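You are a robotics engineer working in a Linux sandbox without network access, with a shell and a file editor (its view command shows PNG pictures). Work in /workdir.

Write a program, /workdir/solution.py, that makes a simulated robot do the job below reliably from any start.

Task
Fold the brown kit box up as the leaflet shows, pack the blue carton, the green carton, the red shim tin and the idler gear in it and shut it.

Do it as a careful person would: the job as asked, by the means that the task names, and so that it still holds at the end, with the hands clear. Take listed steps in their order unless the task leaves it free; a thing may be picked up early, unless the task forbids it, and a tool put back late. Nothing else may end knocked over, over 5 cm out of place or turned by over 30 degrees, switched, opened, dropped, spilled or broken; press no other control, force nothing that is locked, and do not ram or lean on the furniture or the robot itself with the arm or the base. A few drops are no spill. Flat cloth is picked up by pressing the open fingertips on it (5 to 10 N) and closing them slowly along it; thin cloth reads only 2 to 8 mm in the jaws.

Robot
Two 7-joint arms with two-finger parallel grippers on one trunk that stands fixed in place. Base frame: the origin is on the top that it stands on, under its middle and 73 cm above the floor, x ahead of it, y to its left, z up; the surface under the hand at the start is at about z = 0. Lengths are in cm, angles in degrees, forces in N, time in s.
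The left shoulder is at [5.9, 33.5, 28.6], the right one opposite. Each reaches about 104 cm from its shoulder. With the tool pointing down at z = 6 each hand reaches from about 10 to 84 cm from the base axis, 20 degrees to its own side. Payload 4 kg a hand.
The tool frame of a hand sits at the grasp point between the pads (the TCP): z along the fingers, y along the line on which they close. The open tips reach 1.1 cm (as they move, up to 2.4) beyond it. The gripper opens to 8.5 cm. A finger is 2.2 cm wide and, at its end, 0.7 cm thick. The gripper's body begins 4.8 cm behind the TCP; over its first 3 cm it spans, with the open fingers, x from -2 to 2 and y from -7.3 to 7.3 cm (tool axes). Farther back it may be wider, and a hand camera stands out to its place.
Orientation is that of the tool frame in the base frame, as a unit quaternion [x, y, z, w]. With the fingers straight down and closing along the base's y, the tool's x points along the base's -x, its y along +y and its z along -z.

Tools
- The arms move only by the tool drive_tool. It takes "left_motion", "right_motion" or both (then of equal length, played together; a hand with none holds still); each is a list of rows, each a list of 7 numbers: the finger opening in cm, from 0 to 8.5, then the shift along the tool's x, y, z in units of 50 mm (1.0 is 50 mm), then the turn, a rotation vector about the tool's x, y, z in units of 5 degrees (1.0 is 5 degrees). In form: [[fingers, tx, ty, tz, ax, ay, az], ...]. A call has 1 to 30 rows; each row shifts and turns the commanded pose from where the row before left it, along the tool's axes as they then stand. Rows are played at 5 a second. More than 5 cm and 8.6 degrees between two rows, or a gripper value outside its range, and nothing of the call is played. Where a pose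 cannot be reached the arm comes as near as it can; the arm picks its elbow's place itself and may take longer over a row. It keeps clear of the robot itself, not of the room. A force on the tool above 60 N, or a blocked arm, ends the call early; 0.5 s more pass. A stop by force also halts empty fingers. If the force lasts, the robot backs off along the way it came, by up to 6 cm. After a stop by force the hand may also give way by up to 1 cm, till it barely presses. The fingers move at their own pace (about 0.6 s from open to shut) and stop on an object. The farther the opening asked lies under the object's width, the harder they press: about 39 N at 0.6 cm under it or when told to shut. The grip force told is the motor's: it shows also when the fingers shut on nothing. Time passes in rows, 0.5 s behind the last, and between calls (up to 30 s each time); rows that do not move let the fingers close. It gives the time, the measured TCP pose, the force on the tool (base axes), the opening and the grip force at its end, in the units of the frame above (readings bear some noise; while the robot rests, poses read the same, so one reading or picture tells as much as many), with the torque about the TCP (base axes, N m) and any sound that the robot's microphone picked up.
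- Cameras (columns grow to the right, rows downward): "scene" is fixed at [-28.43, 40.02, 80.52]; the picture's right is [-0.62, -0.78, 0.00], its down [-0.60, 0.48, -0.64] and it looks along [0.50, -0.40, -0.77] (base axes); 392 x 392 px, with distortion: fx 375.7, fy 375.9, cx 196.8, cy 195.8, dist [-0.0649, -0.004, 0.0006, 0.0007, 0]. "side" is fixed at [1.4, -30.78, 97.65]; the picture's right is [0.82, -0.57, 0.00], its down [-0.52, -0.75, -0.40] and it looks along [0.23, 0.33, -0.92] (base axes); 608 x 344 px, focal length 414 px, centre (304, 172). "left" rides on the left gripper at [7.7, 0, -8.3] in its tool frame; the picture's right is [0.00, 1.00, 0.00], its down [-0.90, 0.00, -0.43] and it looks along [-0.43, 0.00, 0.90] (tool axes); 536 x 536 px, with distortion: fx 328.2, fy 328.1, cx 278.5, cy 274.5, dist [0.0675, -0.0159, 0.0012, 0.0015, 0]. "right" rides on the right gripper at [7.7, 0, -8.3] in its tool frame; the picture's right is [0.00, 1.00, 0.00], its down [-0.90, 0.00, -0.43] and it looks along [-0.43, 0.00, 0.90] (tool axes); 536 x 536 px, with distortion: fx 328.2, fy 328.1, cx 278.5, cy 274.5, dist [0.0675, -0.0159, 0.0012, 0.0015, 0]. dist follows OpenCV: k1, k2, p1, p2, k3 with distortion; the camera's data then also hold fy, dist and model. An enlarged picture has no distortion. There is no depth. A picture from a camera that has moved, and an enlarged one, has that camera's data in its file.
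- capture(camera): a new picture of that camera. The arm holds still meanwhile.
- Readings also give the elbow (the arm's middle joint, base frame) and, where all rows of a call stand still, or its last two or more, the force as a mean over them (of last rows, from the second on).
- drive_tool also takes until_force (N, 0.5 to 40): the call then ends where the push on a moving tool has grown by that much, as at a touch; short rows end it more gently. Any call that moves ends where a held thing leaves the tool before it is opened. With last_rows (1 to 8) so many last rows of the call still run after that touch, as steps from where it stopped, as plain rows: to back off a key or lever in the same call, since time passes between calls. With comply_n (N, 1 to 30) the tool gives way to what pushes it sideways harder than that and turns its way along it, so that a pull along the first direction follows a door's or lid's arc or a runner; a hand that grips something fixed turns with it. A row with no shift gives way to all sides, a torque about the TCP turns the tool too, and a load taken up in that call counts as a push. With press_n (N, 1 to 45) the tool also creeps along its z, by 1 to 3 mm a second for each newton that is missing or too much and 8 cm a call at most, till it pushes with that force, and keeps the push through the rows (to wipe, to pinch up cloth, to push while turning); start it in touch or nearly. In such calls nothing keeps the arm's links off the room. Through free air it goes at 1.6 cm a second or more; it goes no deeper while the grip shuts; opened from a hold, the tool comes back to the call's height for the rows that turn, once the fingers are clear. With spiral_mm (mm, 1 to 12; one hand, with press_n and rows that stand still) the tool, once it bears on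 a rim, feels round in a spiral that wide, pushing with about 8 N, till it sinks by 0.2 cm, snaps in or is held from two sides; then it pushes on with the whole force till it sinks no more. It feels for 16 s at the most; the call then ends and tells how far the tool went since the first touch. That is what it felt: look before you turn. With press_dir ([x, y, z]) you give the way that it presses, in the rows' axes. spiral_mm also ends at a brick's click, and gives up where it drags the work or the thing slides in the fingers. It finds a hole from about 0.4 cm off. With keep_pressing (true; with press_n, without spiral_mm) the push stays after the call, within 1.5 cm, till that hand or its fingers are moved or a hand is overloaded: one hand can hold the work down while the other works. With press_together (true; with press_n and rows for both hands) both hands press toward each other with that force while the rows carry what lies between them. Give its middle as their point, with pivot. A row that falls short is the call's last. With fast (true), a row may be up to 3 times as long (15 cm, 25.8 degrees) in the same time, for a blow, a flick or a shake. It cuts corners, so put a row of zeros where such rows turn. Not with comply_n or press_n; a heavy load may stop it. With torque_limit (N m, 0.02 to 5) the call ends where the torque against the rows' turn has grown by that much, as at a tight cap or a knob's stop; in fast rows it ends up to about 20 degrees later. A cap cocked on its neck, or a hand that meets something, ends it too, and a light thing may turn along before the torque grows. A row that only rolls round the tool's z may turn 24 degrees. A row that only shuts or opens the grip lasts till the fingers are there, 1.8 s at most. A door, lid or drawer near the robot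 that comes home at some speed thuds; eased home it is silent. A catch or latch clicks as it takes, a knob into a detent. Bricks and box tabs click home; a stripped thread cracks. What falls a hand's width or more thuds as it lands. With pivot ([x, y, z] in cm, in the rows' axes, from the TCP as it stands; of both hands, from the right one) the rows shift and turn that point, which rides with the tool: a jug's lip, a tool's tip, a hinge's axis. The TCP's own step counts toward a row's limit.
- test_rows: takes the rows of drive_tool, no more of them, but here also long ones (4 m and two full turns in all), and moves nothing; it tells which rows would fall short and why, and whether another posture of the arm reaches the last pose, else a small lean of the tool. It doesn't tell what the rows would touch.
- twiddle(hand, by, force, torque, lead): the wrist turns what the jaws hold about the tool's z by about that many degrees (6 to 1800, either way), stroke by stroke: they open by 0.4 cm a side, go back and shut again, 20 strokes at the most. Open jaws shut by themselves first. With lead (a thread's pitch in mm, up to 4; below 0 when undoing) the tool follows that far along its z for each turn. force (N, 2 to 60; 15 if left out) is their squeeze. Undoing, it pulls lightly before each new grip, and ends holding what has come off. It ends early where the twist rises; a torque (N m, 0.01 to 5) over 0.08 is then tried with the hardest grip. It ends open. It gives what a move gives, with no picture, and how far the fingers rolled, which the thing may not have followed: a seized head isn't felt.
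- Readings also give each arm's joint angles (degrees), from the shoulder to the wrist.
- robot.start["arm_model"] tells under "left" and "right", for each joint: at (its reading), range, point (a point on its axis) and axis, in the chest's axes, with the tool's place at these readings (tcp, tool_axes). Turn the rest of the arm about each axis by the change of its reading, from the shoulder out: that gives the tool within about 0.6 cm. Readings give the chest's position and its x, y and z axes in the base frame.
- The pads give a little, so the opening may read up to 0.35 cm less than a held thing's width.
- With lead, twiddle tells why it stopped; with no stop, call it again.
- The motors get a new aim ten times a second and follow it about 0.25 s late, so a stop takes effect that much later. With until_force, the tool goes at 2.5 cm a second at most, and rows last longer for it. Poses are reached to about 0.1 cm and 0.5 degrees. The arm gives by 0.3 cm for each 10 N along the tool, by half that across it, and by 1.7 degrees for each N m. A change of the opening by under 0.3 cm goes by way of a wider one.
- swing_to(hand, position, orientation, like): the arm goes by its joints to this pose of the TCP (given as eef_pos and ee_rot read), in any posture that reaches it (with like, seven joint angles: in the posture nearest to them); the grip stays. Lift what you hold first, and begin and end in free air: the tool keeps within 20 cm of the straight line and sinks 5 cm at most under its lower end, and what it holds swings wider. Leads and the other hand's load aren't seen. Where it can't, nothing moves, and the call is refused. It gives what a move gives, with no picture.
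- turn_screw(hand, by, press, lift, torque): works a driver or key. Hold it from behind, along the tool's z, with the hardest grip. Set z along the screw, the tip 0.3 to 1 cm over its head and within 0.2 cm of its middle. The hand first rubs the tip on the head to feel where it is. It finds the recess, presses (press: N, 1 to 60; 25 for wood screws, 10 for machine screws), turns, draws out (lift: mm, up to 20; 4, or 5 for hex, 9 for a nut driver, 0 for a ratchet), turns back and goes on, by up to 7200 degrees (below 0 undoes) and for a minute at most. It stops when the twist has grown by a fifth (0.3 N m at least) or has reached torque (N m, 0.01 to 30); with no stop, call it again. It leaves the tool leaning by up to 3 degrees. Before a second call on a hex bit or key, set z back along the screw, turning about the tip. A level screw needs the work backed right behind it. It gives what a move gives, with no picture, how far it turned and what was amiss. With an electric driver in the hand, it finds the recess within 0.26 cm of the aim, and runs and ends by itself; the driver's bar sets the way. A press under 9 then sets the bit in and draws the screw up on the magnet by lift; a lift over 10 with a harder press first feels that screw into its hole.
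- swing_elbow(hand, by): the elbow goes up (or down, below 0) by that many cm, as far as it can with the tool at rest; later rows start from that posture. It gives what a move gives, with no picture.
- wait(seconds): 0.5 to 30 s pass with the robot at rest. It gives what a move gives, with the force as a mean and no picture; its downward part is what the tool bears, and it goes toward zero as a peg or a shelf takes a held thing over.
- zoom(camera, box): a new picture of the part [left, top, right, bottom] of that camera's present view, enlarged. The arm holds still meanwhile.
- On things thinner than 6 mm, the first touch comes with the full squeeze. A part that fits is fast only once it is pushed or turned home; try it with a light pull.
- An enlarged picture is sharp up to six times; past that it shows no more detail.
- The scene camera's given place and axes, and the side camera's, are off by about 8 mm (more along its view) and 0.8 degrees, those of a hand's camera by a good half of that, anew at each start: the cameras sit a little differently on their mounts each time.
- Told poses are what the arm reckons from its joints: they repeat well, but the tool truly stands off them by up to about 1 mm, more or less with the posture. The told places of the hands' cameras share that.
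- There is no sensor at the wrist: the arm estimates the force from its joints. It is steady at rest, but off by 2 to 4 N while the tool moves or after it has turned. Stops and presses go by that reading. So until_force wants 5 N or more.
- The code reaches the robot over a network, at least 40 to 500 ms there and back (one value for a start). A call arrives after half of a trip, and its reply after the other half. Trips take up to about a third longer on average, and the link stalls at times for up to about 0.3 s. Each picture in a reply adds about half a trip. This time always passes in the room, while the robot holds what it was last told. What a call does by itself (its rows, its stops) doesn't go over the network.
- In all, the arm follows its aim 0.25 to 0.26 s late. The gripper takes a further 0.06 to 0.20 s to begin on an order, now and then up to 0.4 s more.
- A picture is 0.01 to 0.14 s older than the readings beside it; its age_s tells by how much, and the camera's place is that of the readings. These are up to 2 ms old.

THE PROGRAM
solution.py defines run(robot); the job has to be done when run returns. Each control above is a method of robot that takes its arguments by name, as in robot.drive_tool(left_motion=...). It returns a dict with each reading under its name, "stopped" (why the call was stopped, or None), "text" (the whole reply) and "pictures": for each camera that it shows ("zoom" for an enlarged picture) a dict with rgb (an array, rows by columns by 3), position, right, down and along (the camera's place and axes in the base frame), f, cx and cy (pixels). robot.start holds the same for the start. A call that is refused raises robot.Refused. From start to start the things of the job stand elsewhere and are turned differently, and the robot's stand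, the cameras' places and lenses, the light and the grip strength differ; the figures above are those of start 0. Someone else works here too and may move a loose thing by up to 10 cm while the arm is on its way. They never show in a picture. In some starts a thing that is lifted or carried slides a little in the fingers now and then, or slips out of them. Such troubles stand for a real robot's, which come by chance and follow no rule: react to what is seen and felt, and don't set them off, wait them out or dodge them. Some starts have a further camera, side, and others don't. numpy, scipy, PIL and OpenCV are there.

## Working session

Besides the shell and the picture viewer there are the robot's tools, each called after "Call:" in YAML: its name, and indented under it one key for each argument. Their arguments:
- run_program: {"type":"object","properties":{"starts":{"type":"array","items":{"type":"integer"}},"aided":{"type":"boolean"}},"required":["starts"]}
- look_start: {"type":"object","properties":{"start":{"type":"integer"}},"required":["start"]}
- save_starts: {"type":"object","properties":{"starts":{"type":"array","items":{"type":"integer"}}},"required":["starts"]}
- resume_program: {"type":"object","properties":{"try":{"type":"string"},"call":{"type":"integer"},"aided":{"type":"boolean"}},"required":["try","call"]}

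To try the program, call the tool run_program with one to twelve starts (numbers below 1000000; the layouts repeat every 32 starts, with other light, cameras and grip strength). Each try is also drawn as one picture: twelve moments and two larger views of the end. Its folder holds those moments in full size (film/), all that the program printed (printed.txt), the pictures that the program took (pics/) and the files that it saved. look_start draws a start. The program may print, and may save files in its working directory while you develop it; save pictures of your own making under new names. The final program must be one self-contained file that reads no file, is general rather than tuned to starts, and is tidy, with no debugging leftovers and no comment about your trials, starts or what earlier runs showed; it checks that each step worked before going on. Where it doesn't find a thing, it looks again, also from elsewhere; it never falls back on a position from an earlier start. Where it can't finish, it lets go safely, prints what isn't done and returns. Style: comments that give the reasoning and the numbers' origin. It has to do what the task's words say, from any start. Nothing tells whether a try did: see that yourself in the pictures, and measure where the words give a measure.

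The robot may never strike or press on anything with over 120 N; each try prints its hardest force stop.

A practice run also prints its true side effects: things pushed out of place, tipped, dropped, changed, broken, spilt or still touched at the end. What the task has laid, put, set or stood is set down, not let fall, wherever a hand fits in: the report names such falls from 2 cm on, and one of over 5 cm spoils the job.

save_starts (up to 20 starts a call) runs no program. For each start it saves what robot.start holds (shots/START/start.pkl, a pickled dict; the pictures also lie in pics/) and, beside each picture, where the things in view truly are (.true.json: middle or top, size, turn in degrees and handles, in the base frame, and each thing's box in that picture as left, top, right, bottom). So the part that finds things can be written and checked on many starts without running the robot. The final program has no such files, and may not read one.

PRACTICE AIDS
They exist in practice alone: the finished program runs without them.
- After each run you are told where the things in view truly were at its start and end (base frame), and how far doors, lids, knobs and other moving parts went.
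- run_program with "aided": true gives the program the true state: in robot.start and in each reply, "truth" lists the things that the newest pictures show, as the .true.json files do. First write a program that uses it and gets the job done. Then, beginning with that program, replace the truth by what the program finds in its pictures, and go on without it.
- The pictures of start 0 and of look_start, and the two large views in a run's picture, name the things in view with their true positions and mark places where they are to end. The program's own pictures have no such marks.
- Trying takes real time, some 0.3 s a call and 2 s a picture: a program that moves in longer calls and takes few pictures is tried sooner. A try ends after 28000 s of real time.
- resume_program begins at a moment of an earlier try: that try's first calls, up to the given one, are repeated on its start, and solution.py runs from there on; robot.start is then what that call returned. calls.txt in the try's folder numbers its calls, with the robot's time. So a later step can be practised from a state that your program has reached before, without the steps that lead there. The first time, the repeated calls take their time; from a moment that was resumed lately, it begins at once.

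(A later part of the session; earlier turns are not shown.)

```bash
cd /workdir && ls && wc -l src/* dev/* && cat mk lga vw && cat src/1_base.py src/2_model.py
```

```text
__pycache__
dev
lg
lga
mk
pics
runs
shots
solution.py
src
start0
tab.py
v
vw
  267 src/1_base.py
   28 src/2_model.py
  347 src/4_job.py
  290 src/5_run.py
   11 dev/cam.py
   83 dev/dbg.py
   19 dev/e1.py
   27 dev/e10.py
   17 dev/e11.py
   28 dev/e12.py
   21 dev/e13.py
   14 dev/e2.py
   22 dev/e3.py
   23 dev/e4.py
   24 dev/e5.py
   13 dev/e6.py
   21 dev/e7.py
   15 dev/e8.py
    8 dev/e9.py
   17 dev/eyes_truth.py
   61 dev/fake.py
   17 dev/flap_ok.py
  140 dev/lib0.py
   11 dev/mont.py
   28 dev/pack_ok.py
   15 dev/roll_ok.py
   21 dev/shut_ok.py
   88 dev/steps.py
    4 dev/x.py
 1680 total
#!/bin/bash
# mk [truth|eyes] [extra]
E=dev/eyes_truth.py; [ "$1" = eyes ] && E=src/3_eyes.py
cat src/1_base.py src/2_model.py $E src/4_job.py src/5_run.py dev/dbg.py $2 > solution.py && python3 -m py_compile solution.py
#!/bin/bash
n=$(ls /workdir/runs | tail -1 | cut -c1-3); date +%T
for d in /workdir/runs/${2:-$n}_*; do echo "== $(basename $d)"; cut -c1-${1:-170} $(find $d -name log.txt) | head -${3:-70}; done
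#!/bin/bash
cd /workdir; d=$(ls -d runs/* | tail -1); rm -f v/a.png; tail -1 $d/calls.txt; python3 dev/mont.py v/a.png ${1:-3} ${2:-450} $d/pics/*zoom.png
"""Fold the brown kit box from its flat blank, pack four parts in it and shut it.

The leaflet's order is kept: sides up, front ears in, front wall up and its inner wall
rolled into the slots, back ears in, back wall and lid up, wings and flap in; then the parts
go in and the lid is tucked shut.  Mostly one hand holds the box while the other folds.

Creased card springs back to a little over half of the angle it was bent to, so each panel
that has to stand by itself is bent far past a right angle.  Only the lid's flap is left
springy: its push against the front wall is what keeps the lid shut.

Between steps both hand cameras look at the box, and a hinged model of it is fitted to its
outline.  That gives the place for the next step and shows whether the last one worked.

Units are cm, degrees, N and s.  The box frame has its origin under the middle of the
bottom, X toward the front wall, Y to the left.  A side s is +1 (left) or -1 (right).
"""
import re
from collections import namedtuple

import cv2
import numpy as np
from scipy import ndimage
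from scipy.optimize import least_squares
from scipy.spatial.transform import Rotation

LEFT, RIGHT = 1, -1
SIDES = (LEFT, RIGHT)
HAND = {LEFT: "left", RIGHT: "right"}


class Trouble(Exception):
    """A step did not go as planned; it may be tried again."""


class GiveUp(Exception):
    """The job cannot be finished."""


# ---------------------------------------------------------------- geometry

def vec(*values):
    return np.array(values, float)


def sin(degrees):
    return np.sin(np.radians(degrees))


def cos(degrees):
    return np.cos(np.radians(degrees))


def polar(radius, degrees):
    return radius * vec(cos(degrees), sin(degrees))


def bearing(v):
    return np.degrees(np.arctan2(v[1], v[0]))


def wrap(degrees):
    return (degrees + 180) % 360 - 180


def turn(axis, degrees):
    """Rotation matrix about the axis 'x', 'y' or 'z'."""
    i, j = {"x": (1, 2), "y": (2, 0), "z": (0, 1)}[axis]
    R = np.eye(3)
    R[i, i] = R[j, j] = cos(degrees)
    R[i, j], R[j, i] = -sin(degrees), sin(degrees)
    return R


def down(yaw=0, x=0, y=0):
    """Fingers down, the camera toward `yaw`, the wrist leaning toward +X and +Y by x and y."""
    return turn("x", -y) @ turn("y", x) @ turn("z", yaw) @ np.diag([1.0, -1.0, -1.0])


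# The fingertips, from the gripper's data and from touching the table with them.
OPEN = 8.5
PAD = 0.65          # a pad's thickness, so half that of the shut fingers
HALF_WIDTH = 1.1    # half a finger's width


def tip_reach(gap):
    """How far the tips stand beyond the TCP: they swing forward as they close."""
    return np.interp(gap, [1, 3, 4, 5, 6, 7, 8, 8.5], [2.39, 2.33, 2.22, 2.07, 1.87, 1.61, 1.29, 1.1])


# A waypoint: TCP, tool axes, finger opening, and the longest row on the way there.
Way = namedtuple("Way", "p R gap step", defaults=(4.5,))


class Frame(namedtuple("Frame", "x y heading")):
    """A place and a heading on the table."""

    def world(self, points):
        return np.asarray(points, float) @ turn("z", self.heading).T + (self.x, self.y, 0)

    def local(self, points):
        return (np.asarray(points, float) - (self.x, self.y, 0)) @ turn("z", self.heading)

    def toward(self, other, share):
        """The frame that lies this share of the way to another."""
        return Frame(*(self + share * vec(other.x - self.x, other.y - self.y, wrap(other.heading - self.heading))))

    def way(self, point, R, gap=0.0, step=4.5, at=(0, 0)):
        """The waypoint that brings the fingertips' spot `at` (tool x, y) to `point`."""
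        R = turn("z", self.heading) @ R
        return Way(self.world(point) - R @ vec(*at, tip_reach(gap)), R, gap, step)


TABLE = Frame(0, 0, 0)


# ---------------------------------------------------------------- arms

class Chain:
    """One arm's kinematics, from the model that the robot gives of itself."""

    def __init__(self, start, hand):
        model, chest = start["arm_model"][hand], vec(*start["chest position"])
        self.at = vec(*model["at"])
        self.points = np.array(model["point"]) + chest
        self.axes = np.array(model["axis"], float)
        self.axes /= np.linalg.norm(self.axes, axis=1, keepdims=True)
        self.tcp, self.tool = vec(*model["tcp"]) + chest, np.array(model["tool_axes"]).T
        self.shoulder = self.points[1]
        self.hand_length = np.linalg.norm(self.points[5] - self.tcp)

    def wrist(self, way):
        return way.p - self.hand_length * way.R[:, 2]

    def span(self, way):
        """From shoulder to wrist; the elbow's range keeps it between 24.5 and 71."""
        return np.linalg.norm(self.wrist(way) - self.shoulder)

    def forward(self, joints):
        """TCP, tool axes, and each joint's point and axis at these joint angles."""
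        R, shift, points, axes = np.eye(3), np.zeros(3), [], []
        turns = Rotation.from_rotvec(self.axes * np.radians(joints - self.at)[:, None]).as_matrix()
        for point, axis, Q in zip(self.points, self.axes, turns):
            points.append(R @ point + shift)
            axes.append(R @ axis)
            shift, R = R @ (point - Q @ point) + shift, R @ Q
        return R @ self.tcp + shift, R @ self.tool, np.array(points), np.array(axes)

    def posture(self, way):
        """Joint angles for a waypoint with the elbow straight up (third joint at zero)."""
        joints = vec(-bearing(self.wrist(way) - self.shoulder), 25, 0, 100, 0, 55, 0)
        for _ in range(60):
            p, R, points, axes = self.forward(joints)
            error = np.r_[(way.p - p) / self.hand_length,
                          Rotation.from_matrix(way.R @ R.T).as_rotvec(), -np.radians(joints[2])]
            J = np.r_[np.cross(axes, p - points).T / self.hand_length, axes.T, np.eye(7)[2:3]]
            change = np.linalg.solve(J.T @ J + 1e-4 * np.eye(7), J.T @ error)
            largest = np.abs(change).max()
            if largest < 1e-3:
                break
            joints += np.degrees(change) * min(1, 0.4 / largest)
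        return wrap(joints)


class Arms:
    """Drives the hands through absolute waypoints, keeping track of their commanded poses."""

    def __init__(self, robot):
        self.robot, self.reading, self.clicks = robot, robot.start, 0
        self.chain = {s: Chain(robot.start, HAND[s]) for s in SIDES}
        self.aim = {s: Way(*self.pose(s), min(self.gap(s), OPEN)) for s in SIDES}

    def pose(self, s):
        return (vec(*self.reading[HAND[s] + "_eef_pos"]),
                Rotation.from_quat(self.reading[HAND[s] + "_ee_rot"]).as_matrix())

    def gap(self, s):
        return self.reading[HAND[s] + "_finger_gap"]

    def sync(self):
        """Take the measured poses for the commanded ones: true in free air and after a stop."""
        self.aim = {s: Way(*self.pose(s), self.aim[s].gap) for s in SIDES}

    def call(self, control, **arguments):
        try:
            reply = getattr(self.robot, control)(**arguments)
        except self.robot.Refused as refusal:
            raise Trouble(f"{control} was refused: {refusal}") from None
        if "left_eef_pos" in reply:
            self.reading = reply
        self.clicks += str(reply.get("heard", "")).count("click")
        return reply

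    @staticmethod
    def rows(start, end, count):
        """`count` equal rows for a straight move between two waypoints."""
        twist = Rotation.from_matrix(start.R.T @ end.R).as_rotvec() / count
        rows = []
        for i in range(count):
            R = start.R @ Rotation.from_rotvec(twist * i).as_matrix()
            gap = np.clip(start.gap + (end.gap - start.gap) * (i + 1) / count, 0, OPEN)
            rows.append(np.r_[gap, R.T @ (end.p - start.p) / count / 5, np.degrees(twist) / 5].tolist())
        return rows

    @staticmethod
    def row_count(start, end):
        angle = np.degrees(Rotation.from_matrix(start.R.T @ end.R).magnitude())
        return int(np.ceil(max(np.linalg.norm(end.p - start.p) / end.step, angle / 8.4, 1) - 1e-6))

    def move(self, paths, wait=0.0, **options):
        """Play {side: waypoints}; the hands reach their n-th waypoints together."""
        rows, stage, aim = {s: [] for s in paths}, [], dict(self.aim)
        for i in range(max(map(len, paths.values())) + round(wait * 5)):
            goal = {s: path[min(i, len(path) - 1)] for s, path in paths.items()}
            count = max(self.row_count(aim[s], goal[s]) for s in paths)
            for s in paths:
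                rows[s] += self.rows(aim[s], goal[s], count)
            stage += [i] * count
            aim.update(goal)
        for first in range(0, len(stage), 30):
            motions = {HAND[s] + "_motion": rows[s][first:first + 30] for s in paths}
            reply = self.call("drive_tool", **motions, **options)
            why = reply["stopped"] or ("out of reach" in reply["text"] and "a pose is out of reach")
            if not why:
                continue
            told = re.search(r"row (\d+)", reply["stopped"] or reply["text"])
            row = min(first + (int(told[1]) if told else 30), len(stage)) - 1
            for s in paths:
                self.aim[s] = self.aim[s]._replace(gap=rows[s][row][0])
            self.sync()
            if "left the tool" in why:
                # Card that yields between the fingers also ends a call this way, so go on:
                # the finger gap tells the caller whether something is really lost.
                rest = {s: path[min(stage[row], len(path) - 1):] for s, path in paths.items()}
                self.move(rest, wait, **options)
            elif "as was asked" not in why:
                raise Trouble(why)
            return
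        self.aim = aim

    def grip(self, s, gap=0.0):
        """Open or shut one hand where it stands; gives the opening that it reaches."""
        self.move({s: [self.aim[s]._replace(gap=gap)]}, wait=0.2)
        return self.gap(s)

    def above(self, s, height):
        """The waypoint straight above a hand's commanded pose."""
        return self.aim[s]._replace(p=self.aim[s].p + (0, 0, height), step=4.5)

    def can_reach(self, s, path):
        rows = [self.rows(a, b, 1)[0] for a, b in zip([self.aim[s]] + path, path)]
        return "fall short" not in self.call("test_rows", **{HAND[s] + "_motion": rows})["text"]

    def swing(self, s, way):
        self.call("swing_to", hand=HAND[s], position=way.p.tolist(),
                  orientation=Rotation.from_matrix(way.R).as_quat().tolist(),
                  like=self.chain[s].posture(way).tolist())
        self.sync()

    def park(self, paths):
        """Move to rest in free air.  Elbows wander during rows, so set them upright again."""
        self.move(paths, wait=0.2)
        for s, path in paths.items():
            drift = self.chain[s].posture(path[-1]) - self.reading[HAND[s] + "_joint angles"]
            if np.abs(drift).max() > 20:
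                self.swing(s, path[-1])


# ---------------------------------------------------------------- the box and the parts

# Creases and panel widths, measured on rectified pictures of the flat blank.
CARD = 0.3
WALL_X, WALL_Y, WALL = 6.9, 9.15, 4.3   # the bottom's half length and width, a wall's height
EAR_X = 6.6                             # the ears' creases
TOP_X, INNER_X, END_X = 11.25, 11.9, 16.2   # the front wall's two top creases and its cut end
TAB_X = 16.5                            # the tips of its two tabs
LID, FLAP = 12.8, 3.4                   # lengths of the lid and of its flap
WING_Y = 8.7                            # the wings' creases
DOUBLE_X = 6.6                          # middle of the finished, three-ply front wall

# Size (length, width, height) and whether the part is round.
PARTS = {
    "blue carton": ((5.0, 5.0, 2.0), False),
    "green carton": ((5.2, 4.4, 1.8), False),
    "red shim tin": ((4.8, 4.8, 1.8), True),
    "idler gear": ((4.1, 4.1, 1.7), True),
}

# Where the box is worked on.  The trunk's bracket ends at x = 7; the table may end at
# x = 35, or the leaflet rise from x = 43; and a wrist cannot come within 25 cm of its shoulder.
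FLAT_PLACE = Frame(22.5, 0, 0)      # a hand still fits beyond the flat front end
LID_PLACE = Frame(34.5, 0, 0)       # the flat lid can rise past the trunk
WING_PLACE = Frame(33, 0, 0)
PACK_PLACE = Frame(30.5, -1.5, 20)  # turned, so that hands pass both the leaflet and the trunk
```

```bash
cd /workdir && cat src/4_job.py
```

```text
# ---------------------------------------------------------------- folding

def hold_down(box, x, y, R, force):
    """Waypoints that press the shut fingers on the box's bottom (the arm gives 0.03 cm per N)."""
    corner = abs(R[2, 0]) * HALF_WIDTH + abs(R[2, 1]) * PAD
    touch = CARD + corner
    return [box.way((x, y, 8), R), box.way((x, y, touch + 0.6), R),
            box.way((x, y, touch - 0.15 - 0.032 * force), R, step=0.4)]


def pushing(panel, x, z, step=0.7):
    """Upright, shut fingers whose narrow side faces the panel frame's -X, its low corner at (x, z)."""
    return panel.way((x + HALF_WIDTH, 0, z), down(), step=step)


def stand_up(arms, s, panel, width, holding):
    """Stand a flat panel upright.  Its frame lies on its crease, with X toward its cut edge.

    Nothing fits under the card.  So the fingertip stands on the table and aims about 1 cm
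    into the edge, which presses with some 10 N, and friction takes the edge up.  Let go, the
    panel keeps a slope, and the second pass gets the tip well behind it.
    """
    def path(points, step):
        return [pushing(panel, *point, step) for point in points]

    outside = width + 0.7
    arms.move({s: path([(outside, 8), (outside, 0.7)], 4.5) + path([(outside, -0.1), (width - 1.2, -0.1)], 0.5),
               -s: holding}, wait=0.2)
    first = [polar(width - 1.1, a) for a in (5, 12, 20, 30, 40, 50, 62, 75)]
    second = [((width - 0.3) * cos(a) + CARD / 2, max(width * sin(a) - 1.2, 0.1)) for a in range(10, 91, 10)]
    arms.move({s: path(first, 1) + path([polar(width + 0.4, 50), (outside, 2), (outside, 0.1)], 2) + path(second, 1)})


def drag(arms, box, goal):
    """Slide the flat blank with the fingertips of both hands.

    A pressed panel rubs on the table at its corners.  The blank turns with the fingers only
    if they are about as far apart as these, so they press on small, outlying panels.
    """
    spots = [(x, s * y) for s in SIDES for x, y in
             ((14, 0), (14, 6), (9.2, 11.3), (3, 11.6), (-3, 11.6), (-9, 11.3), (-18.7, 10.4),
              (-25.6, 5), (-25.6, 0), (-15, 4), (4, 6), (-4, 6))]
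    # The arms give and the card creeps under the pads, so the hands go a tenth farther.
    tracks = [np.array([box.toward(goal, share).world((*spot, 0)) for share in np.linspace(0, 1.1, 7)])
              for spot in spots]
    tracks = [t for t in tracks if 9.5 < t[:, 0].min() and t[:, 0].max() < 33.5]
    pairs = [{LEFT: a, RIGHT: b} for a in tracks for b in tracks if a[:, 1].min() > 2 and b[:, 1].max() < -2]
    if not pairs:
        raise Trouble("the blank cannot be reached with both hands")
    pair = max(pairs, key=lambda p: np.linalg.norm(p[LEFT][0] - p[RIGHT][0]))
    paths = {}
    for s, track in pair.items():
        for lean in (0, 8, 16, 24, 30):
            if all(arms.chain[s].span(TABLE.way(p, down(x=lean))) > 26.5 for p in track):
                break
        approach = hold_down(TABLE, *track[0, :2], down(x=lean), 8)
        slide = [approach[-1]._replace(p=approach[-1].p + p - track[0], step=1.5) for p in track[1:]]
        paths[s] = approach + slide
    arms.move(paths, wait=0.2)
    arms.move({s: [arms.above(s, 6)] for s in SIDES})


def raise_side(arms, box, s):
    """Stand up one side wall.

    It must rest above 80 degrees, or its front ear stands too high for the front wall to
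    roll over.  That takes a bend of about 150, against the ears, which splay meanwhile.
    """
    x = 2   # ahead of the middle, where the wrists have room
    side = Frame(*box.world((x, s * WALL_Y, 0))[:2], box.heading + s * 90)

    def behind(angle, step=0.7):
        return pushing(side, *(polar(3.3, angle) + polar(CARD / 2, angle - 90) + (0, CARD / 2)), step)

    stand_up(arms, s, side, WALL, hold_down(box, x, -s * 4, down(-s * 60, y=-s * 15), 25))
    arms.move({s: [behind(a) for a in np.linspace(100, 168, 7)]}, wait=3)
    arms.move({s: [behind(a, 2) for a in (135, 105, 75)] + [pushing(side, 2, 8, 4.5)],
               -s: [arms.aim[-s]] * 3 + [arms.above(-s, 8)]})


def fold_ear(arms, box, s, end):
    """Fold in the ear at the front (end +1) or the back (-1) of a side.

    Ears must rest square, or they stand on the wall that is to rise: that takes 160 degrees.
    """
    def behind(angle, z=1.5):
        return box.way((end * (EAR_X + 3.8 * cos(angle) + 2 * PAD * sin(angle)),
                        s * (WALL_Y + CARD / 2 - 3.8 * sin(angle) + HALF_WIDTH * cos(angle)), z), down(s * 90))

    arms.move({s: [behind(-65, 8), behind(-65)],
               -s: hold_down(box, 2 * end, -s * 4, down(-s * 60, y=-s * 15), 25)})
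    arms.move({s: [behind(a) for a in np.linspace(-35, 157, 9)]}, wait=1.6)
    away = [behind(100), behind(70, 2.5)]
    if end > 0:
        # That has pushed the still loose side outward, so nudge it square again.
        side = Frame(*box.world((4, s * WALL_Y, 0))[:2], box.heading + s * 90)
        away += [behind(0, 3.3), behind(-40, 3.3), pushing(side, 2, 3.3, 4.5),
                 pushing(side, -0.5, 3.3), pushing(side, -0.5, 3.3), pushing(side, 1, 3.3)]
    arms.move({s: away})
    arms.move({hand: [arms.above(hand, 7)] for hand in SIDES})


def hold_rear(box):
    return hold_down(box, -5, 0, down(-90, x=-14, y=-14), 35)


def raise_front(arms, box):
    """Crease the top of the front wall, and raise the wall against the ears."""
    top, foot = (Frame(*box.world((x, 0, 0))[:2], box.heading) for x in (TOP_X, WALL_X))
    stand_up(arms, LEFT, top, END_X - TOP_X, hold_rear(box))
    # Pushed low down, the first of the two top creases takes the whole bend.  Well
    # creased, it will later spring the tabs into their slots instead of out of them.
    arms.move({LEFT: [pushing(top, 0.7, 3), pushing(top, 0.6, 2)]
               + [pushing(top, *(polar(1.9, a) + (0, CARD / 2)), 0.35) for a in (90, 110, 130, 150)]}, wait=1)
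    # The fold is now a thick edge, which friction takes up like a cut one.
    arms.move({LEFT: [pushing(top, 1, 1.5), pushing(top, 1, 0), pushing(top, -0.7, 0, 0.5), pushing(top, -0.7, 0)]
               + [pushing(foot, *polar(3.6, a)) for a in (10, 25, 40, 55, 70, 85, 95)]}, wait=1)
    arms.move({LEFT: [pushing(foot, 4, 3.6, 1.5), pushing(foot, 5, 10, 4.5)],
               RIGHT: [arms.aim[RIGHT], arms.above(RIGHT, 8)]})


def roll_front(arms, box):
    """Roll the inner wall over the ears and down, between the fingers of one hand.

    The outer finger keeps the front wall upright.  The hand leans outward at first, so that
    the inner finger passes over the inner wall's end.
    """
    y = 5.1     # over a tab, and out of the holding hand's way
    face = WALL_X + CARD / 2

    def outside(x, z, gap, lean=42, step=1):
        return box.way((x, y, z), down(90, x=lean), gap, step, at=(0, gap / 2))

    def astride(hook, lean=0, slack=0):
        spot = (WALL_X, CARD / 2 + TOP_X - WALL_X) + polar(INNER_X - TOP_X, min(78 + hook, 180))
        x, z = spot + polar(3.2, 90 + hook) + polar(CARD / 2, hook)
        gap = max(face + slack - x, 0) / cos(lean)
        return box.way((x, y, z), down(90, x=lean), gap, 0.5, at=(0, -gap / 2))

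    arms.move({LEFT: [outside(14, 10, 8, step=4.5), outside(13, 5, 8, step=4.5), outside(11, 2.3, 8, step=2)],
               RIGHT: hold_rear(box)})
    arms.move({LEFT: [outside(9, 2.5, 8), outside(8, 3.2, 8), outside(face - 0.2, 3.4, 8),
                      outside(face - 0.2, 3.4, 5), outside(face - 0.2, 3.4, 5)]})
    arms.move({LEFT: [astride(70, 35, -0.2), astride(90, 19, -0.2), astride(110)]})
    arms.move({LEFT: [astride(130), astride(150)]})
    # From about 150 degrees the tabs scrape on the bottom, and it takes the hand's whole squeeze.
    arms.move({LEFT: [astride(165, 0, -0.5), astride(183, 0, -1)]}, wait=1)
    arms.move({RIGHT: [arms.above(RIGHT, 8)]})
    arms.grip(LEFT, min(arms.gap(LEFT) + 3, OPEN))
    arms.move({LEFT: [arms.above(LEFT, 7)]})


def pinch_front(arms, box, s, y=0.0, lean=0.0):
    """Take the box by its three-ply front wall."""
    R = down(s * 90, y=lean)
    arms.move({s: [box.way((DOUBLE_X, y, z), R, 5) for z in (9, 1.3)]})
    if not 2 * CARD < arms.grip(s) < 4 * CARD:
        raise Trouble("the front wall is not rolled over the ears")


def lock_front(arms, box):
    """Squeeze the front wall, which brings the tabs over their slots, and press them home."""
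    def over(z, gap, step=4.5):
        return box.way((DOUBLE_X, 0, z), down(90), gap, step)

    pinch_front(arms, box, LEFT)
    arms.grip(LEFT, 3)
    # The wall's top is 4.65 high; aiming 1 cm lower presses with some 30 N.
    arms.move({LEFT: [over(6.5, 3), over(6.5, 0), over(5.3, 0), over(3.6, 0, 0.3), over(3.6, 0), over(8, 0)]})


def carry(arms, box, goal):
    pinch_front(arms, box, LEFT)
    there = goal.way((DOUBLE_X, 0, 1.3), down(90), step=2)
    arms.move({LEFT: [there]})
    arms.grip(LEFT, 3)
    arms.move({LEFT: [arms.above(LEFT, 7)]})


def lid_points(back, lid, flap):
    """(X, z) of the flap's crease and of its cut end, for the three creases' angles."""
    crease = (-WALL_X, CARD / 2) + polar(WALL, 180 - back) + polar(LID, 180 - back - lid)
    return crease, crease + polar(FLAP, 180 - back - lid - flap)


# The upright lid stands a little behind its crease, so that the back wall stays off the ears.
LID_X = -7.3
FLAP_Z = CARD / 2 + WALL + LID


def on_lid(box, s, z, gap, step=4.5):
    """Astride the upright lid from above, leaning aside to leave room for the other hand."""
    return box.way((LID_X, s * 4, z), down(s * 90, y=s * 22), gap, step)


def pinch_lid(arms, box, s):
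    arms.move({s: [on_lid(box, s, FLAP_Z - 2, 2.5, 1.5)]})
    if not CARD / 2 < arms.grip(s) < 2 * CARD:
        raise Trouble("the lid is not in the fingers")


def raise_lid(arms, box, angles):
    """Stand back wall and lid upright at WING_PLACE; the right hand ends holding the lid.

    The left hand tips the box nose down, so that the right one can fork the flap's end in
    mid air; the box is then set down again while that end goes on up.
    """
    nose = vec(WALL_X + CARD / 2, 0, 0)
    chord = lid_points(angles["back"], angles["lid"], angles["flap"])[1] - (-WALL_X, CARD / 2)
    slope, length = 180 - bearing(chord), np.linalg.norm(chord)
    # (tilt, lift, step back): rising and drawing back keeps the hand off what stands ahead.
    tipping = [(10, 1.3, 0), (20, 3.3, 1), (30, 4, 3)] if wrap(slope) < 25 else [(0, 0, 0)]
    home = vec(0, 0, box.x - WING_PLACE.x)

    def tipped(point, tilt, lift, back):
        return nose + turn("y", tilt) @ (vec(*point) - nose) + (-back, 0, lift)

    def carrier(tip):
        return box.way(tipped((DOUBLE_X, 0, 1.3), *tip), turn("y", tip[0]) @ down(90))

    def fork(tip, angle, offset=(0, 0, -3), gap=8):
        x, z = (-WALL_X, CARD / 2) + polar(length, 180 - angle)
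        return box.way(tipped((x, -4.5, z), *tip) + offset, down(-90, y=-15), gap, at=(0, gap / 2))

    pinch_front(arms, box, LEFT)
    top, slope = vec(*tipping[-1]), wrap(slope)
    arms.move({LEFT: [carrier(tip) for tip in tipping], RIGHT: [fork(top, slope, (6, -12, 4))]})
    arms.move({RIGHT: [fork(top, slope, (-1.5, 0, 3)), fork(top, slope, (-1.5, 0, -3))]})
    shares = np.linspace(0, 1, 14)
    arms.move({LEFT: [carrier(top + u * (home - top)) for u in shares],
               RIGHT: [fork(top + u * (home - top), slope + u * (90 - slope)) for u in shares]
               + [fork(home, 90, (-0.3, 0, -3), 2.5)]})
    box = Frame(*box.world((-home[2], 0, 0))[:2], box.heading)
    pinch_lid(arms, box, RIGHT)
    arms.grip(LEFT, 3)
    arms.move({LEFT: [arms.above(LEFT, 8)]})
    return box


def fold_wing(arms, box, s):
    """Fold one wing of the lid, which the other hand holds upright.

    Wings only enter the box if they rest past square, so each is creased flat on the lid.
    A pinched lid swivels easily; hence the wing is twisted and squeezed, never just pushed.
    """
    crease = vec(LID_X, s * WING_Y, 12.5)

    def pinching(angle, gap, r=2.2):
        Q = turn("z", -s * angle)
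        return box.way(crease + Q @ (0, s * r, 0), Q @ down(s * 90, y=s * 14), gap)

    def astride(angle, gap, r=2.2, step=1):
        """One finger on the wing's back, the other behind the lid, the crease between them."""
        out, ahead = polar(r, angle) + polar(CARD / 2, angle - 90)
        R = turn("z", s * min(45, 90 - angle / 2)) @ down(s * 90, y=s * 6)
        return box.way(crease + (ahead, s * out, 0), R, gap, step, at=(-HALF_WIDTH, s * gap / 2))

    def beside(ahead, out, gap):
        return box.way(crease + (ahead, s * out, 0), down(s * 90, y=s * 6), gap)

    arms.move({s: [beside(8, 7, 4), pinching(0, 4, 6.5), pinching(0, 4)]})
    if arms.grip(s) > CARD / 2:
        arms.move({s: [pinching(a, 0) for a in range(8, 113, 8)]})
        arms.move({s: [pinching(104, 1.2), pinching(80, 1.2, 2.4), pinching(56, 1.2, 2.4),
                       pinching(50, 1.2, 6.5), pinching(0, 2, 6.5)]})
    else:
        arms.move({s: [pinching(0, 2, 6.5)]})
    for _ in range(3):
        arms.move({s: [astride(25, 3.8, 5.5, 2), astride(45, 3.8, step=2), astride(70, 3.8), astride(90, 3.8),
                       astride(110, 3.1), astride(130, 2.4), astride(150, 1.6, 2.4)]})
        arms.move({s: [astride(168, 0.6, 2.6), astride(178, 0, 2.6)]}, wait=2)
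        two_ply = 1.6 * CARD < arms.gap(s) < 3.4 * CARD
        arms.move({s: [beside(1.5, -0.4, 4.5), beside(1.8, 0.3, 5.5), beside(1.8, 5, 5.5)]})
        if two_ply:
            return
    raise Trouble("a wing would not fold")


def hand_over(arms, box):
    """Pass the upright lid from the right hand to the left."""
    arms.move({LEFT: [box.way((LID_X, 13, 19), down(90, y=14), 4), on_lid(box, LEFT, 19, 4, 3)]})
    pinch_lid(arms, box, LEFT)
    arms.grip(RIGHT, 3)
    arms.move({RIGHT: [on_lid(box, RIGHT, 19, 3), box.way((LID_X, -15, 19), down(-90, y=-14), 3)]})


def fold_flap(arms, box):
    """With the lid in the left hand: take the box to PACK_PLACE, crease the flap, lay the lid back."""
    def pinching(angle, gap=0, r=1.3, back=90):
        x, z = lid_points(back, 0, 0)[0] + ((LID_X + WALL_X) * (back == 90), 0)
        Q = turn("y", angle + back - 90)
        return PACK_PLACE.way(vec(x, 3, z) + Q @ (0, 0, r), Q @ down(90, y=0.6 * (back - 40)), gap)

    arms.move({RIGHT: [box.way((DOUBLE_X, -11, 12), down(-90, y=-15), 5)]})
    pinch_front(arms, box, RIGHT, -4, -15)
    arms.move({LEFT: [on_lid(PACK_PLACE, LEFT, FLAP_Z - 2, 0, 1)],
               RIGHT: [PACK_PLACE.way((DOUBLE_X, -4, 1.3), down(-90, y=-15), step=1)]})
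    arms.grip(LEFT, 1.5)
    arms.move({LEFT: [pinching(0, 1.5)._replace(step=1)]})
    if arms.grip(LEFT) < CARD / 2:
        raise Trouble("the flap is not in the fingers")
    # 96 degrees leave the flap at 45, and the back wall by now rests at 40.
    arms.move({LEFT: [pinching(a) for a in range(8, 97, 8)]}, wait=2)
    arms.move({LEFT: [pinching(70)] + [pinching(45, back=b) for b in (90, 80, 70, 60, 50, 42)]})
    arms.move({s: [arms.aim[s]._replace(gap=3)] for s in SIDES}, wait=0.2)
    arms.move({LEFT: [pinching(45, 3, 8, 42)], RIGHT: [arms.above(RIGHT, 8)]})


def shut_lid(arms, box, angles):
    """Swing the lid over, tuck its flap behind the front wall and press it down.

    The left hand's rear finger pushes the lid, 2.2 cm from the flap's crease, while its
    front finger bends the flap.  The right hand keeps the box from sliding: first in front,
    then, against the push on the flap, from behind.
    """
    rear, front = 2.2, 1.7

    def fork(point, gap=8, lean=0, step=2):
        return box.way((point[0], 0, point[1]), down(90, x=lean), gap, step, at=(0, -gap / 2))

    def on_top(slope):
        return (-WALL_X, WALL + CARD / 2) + polar(LID - rear, slope) + polar(CARD / 2, slope + 90)

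    def tucking(slope, flap):
        span = (rear, -CARD / 2) + polar(front, -flap) + polar(CARD / 2, 90 - flap)
        return fork(on_top(slope), np.linalg.norm(span), -slope - bearing(span), 0.7)

    def stop(x, y, z, lean_x, lean_y, step=4.5):
        return box.way((x, y, z), down(-90, x=lean_x, y=lean_y), step=step)

    lid = np.clip(angles["lid"], 0, 50)
    rising = [lid_points(back, lid, 0)[0] - (CARD / 2, rear)
              for back in np.linspace(angles["back"], max(90 - lid, angles["back"]), 6)]
    start = rising[0] - (2, 0)
    arms.move({LEFT: [fork((-8, 22), step=4.5), fork(start + (0, 9), step=4.5), fork(start, step=4.5)],
               RIGHT: [stop(9.5, -10, 10, 8, -30), stop(9, -4, 3, 8, -30), stop(7.9, -4, 3, 8, -30, 0.6)]})
    arms.move({LEFT: [fork(p) for p in rising + [on_top(a) for a in np.linspace(80 - 0.7 * lid, 42, 5)]]})
    arms.move({RIGHT: [stop(9.5, -12, 3, 8, -30), stop(5, -14, 4, 0, -15), stop(-9.5, -12, 4, 0, -8),
                       stop(-9.5, -2, 3, -4, -14), stop(-7.9, -2, 3, -4, -14, 0.6)]})
    arms.move({LEFT: [fork(on_top(33)), fork(on_top(27), 8, -7), fork(on_top(27), 3.8, -14)]})
    arms.move({LEFT: [tucking(*pair) for pair in ((27, 45), (26, 60), (25, 75), (24, 90), (23, 102), (22, 114),
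                                                  (22, 114), (18, 114), (15, 114), (11, 114))]})
    arms.move({LEFT: [fork(on_top(11), 3.3, 20), fork(on_top(11), 5)]
               + [fork(on_top(a), 5, step=0.7) for a in (7, 3, 0, -1, -1)]})
    arms.move({s: [arms.above(s, 8)] for s in SIDES})
```

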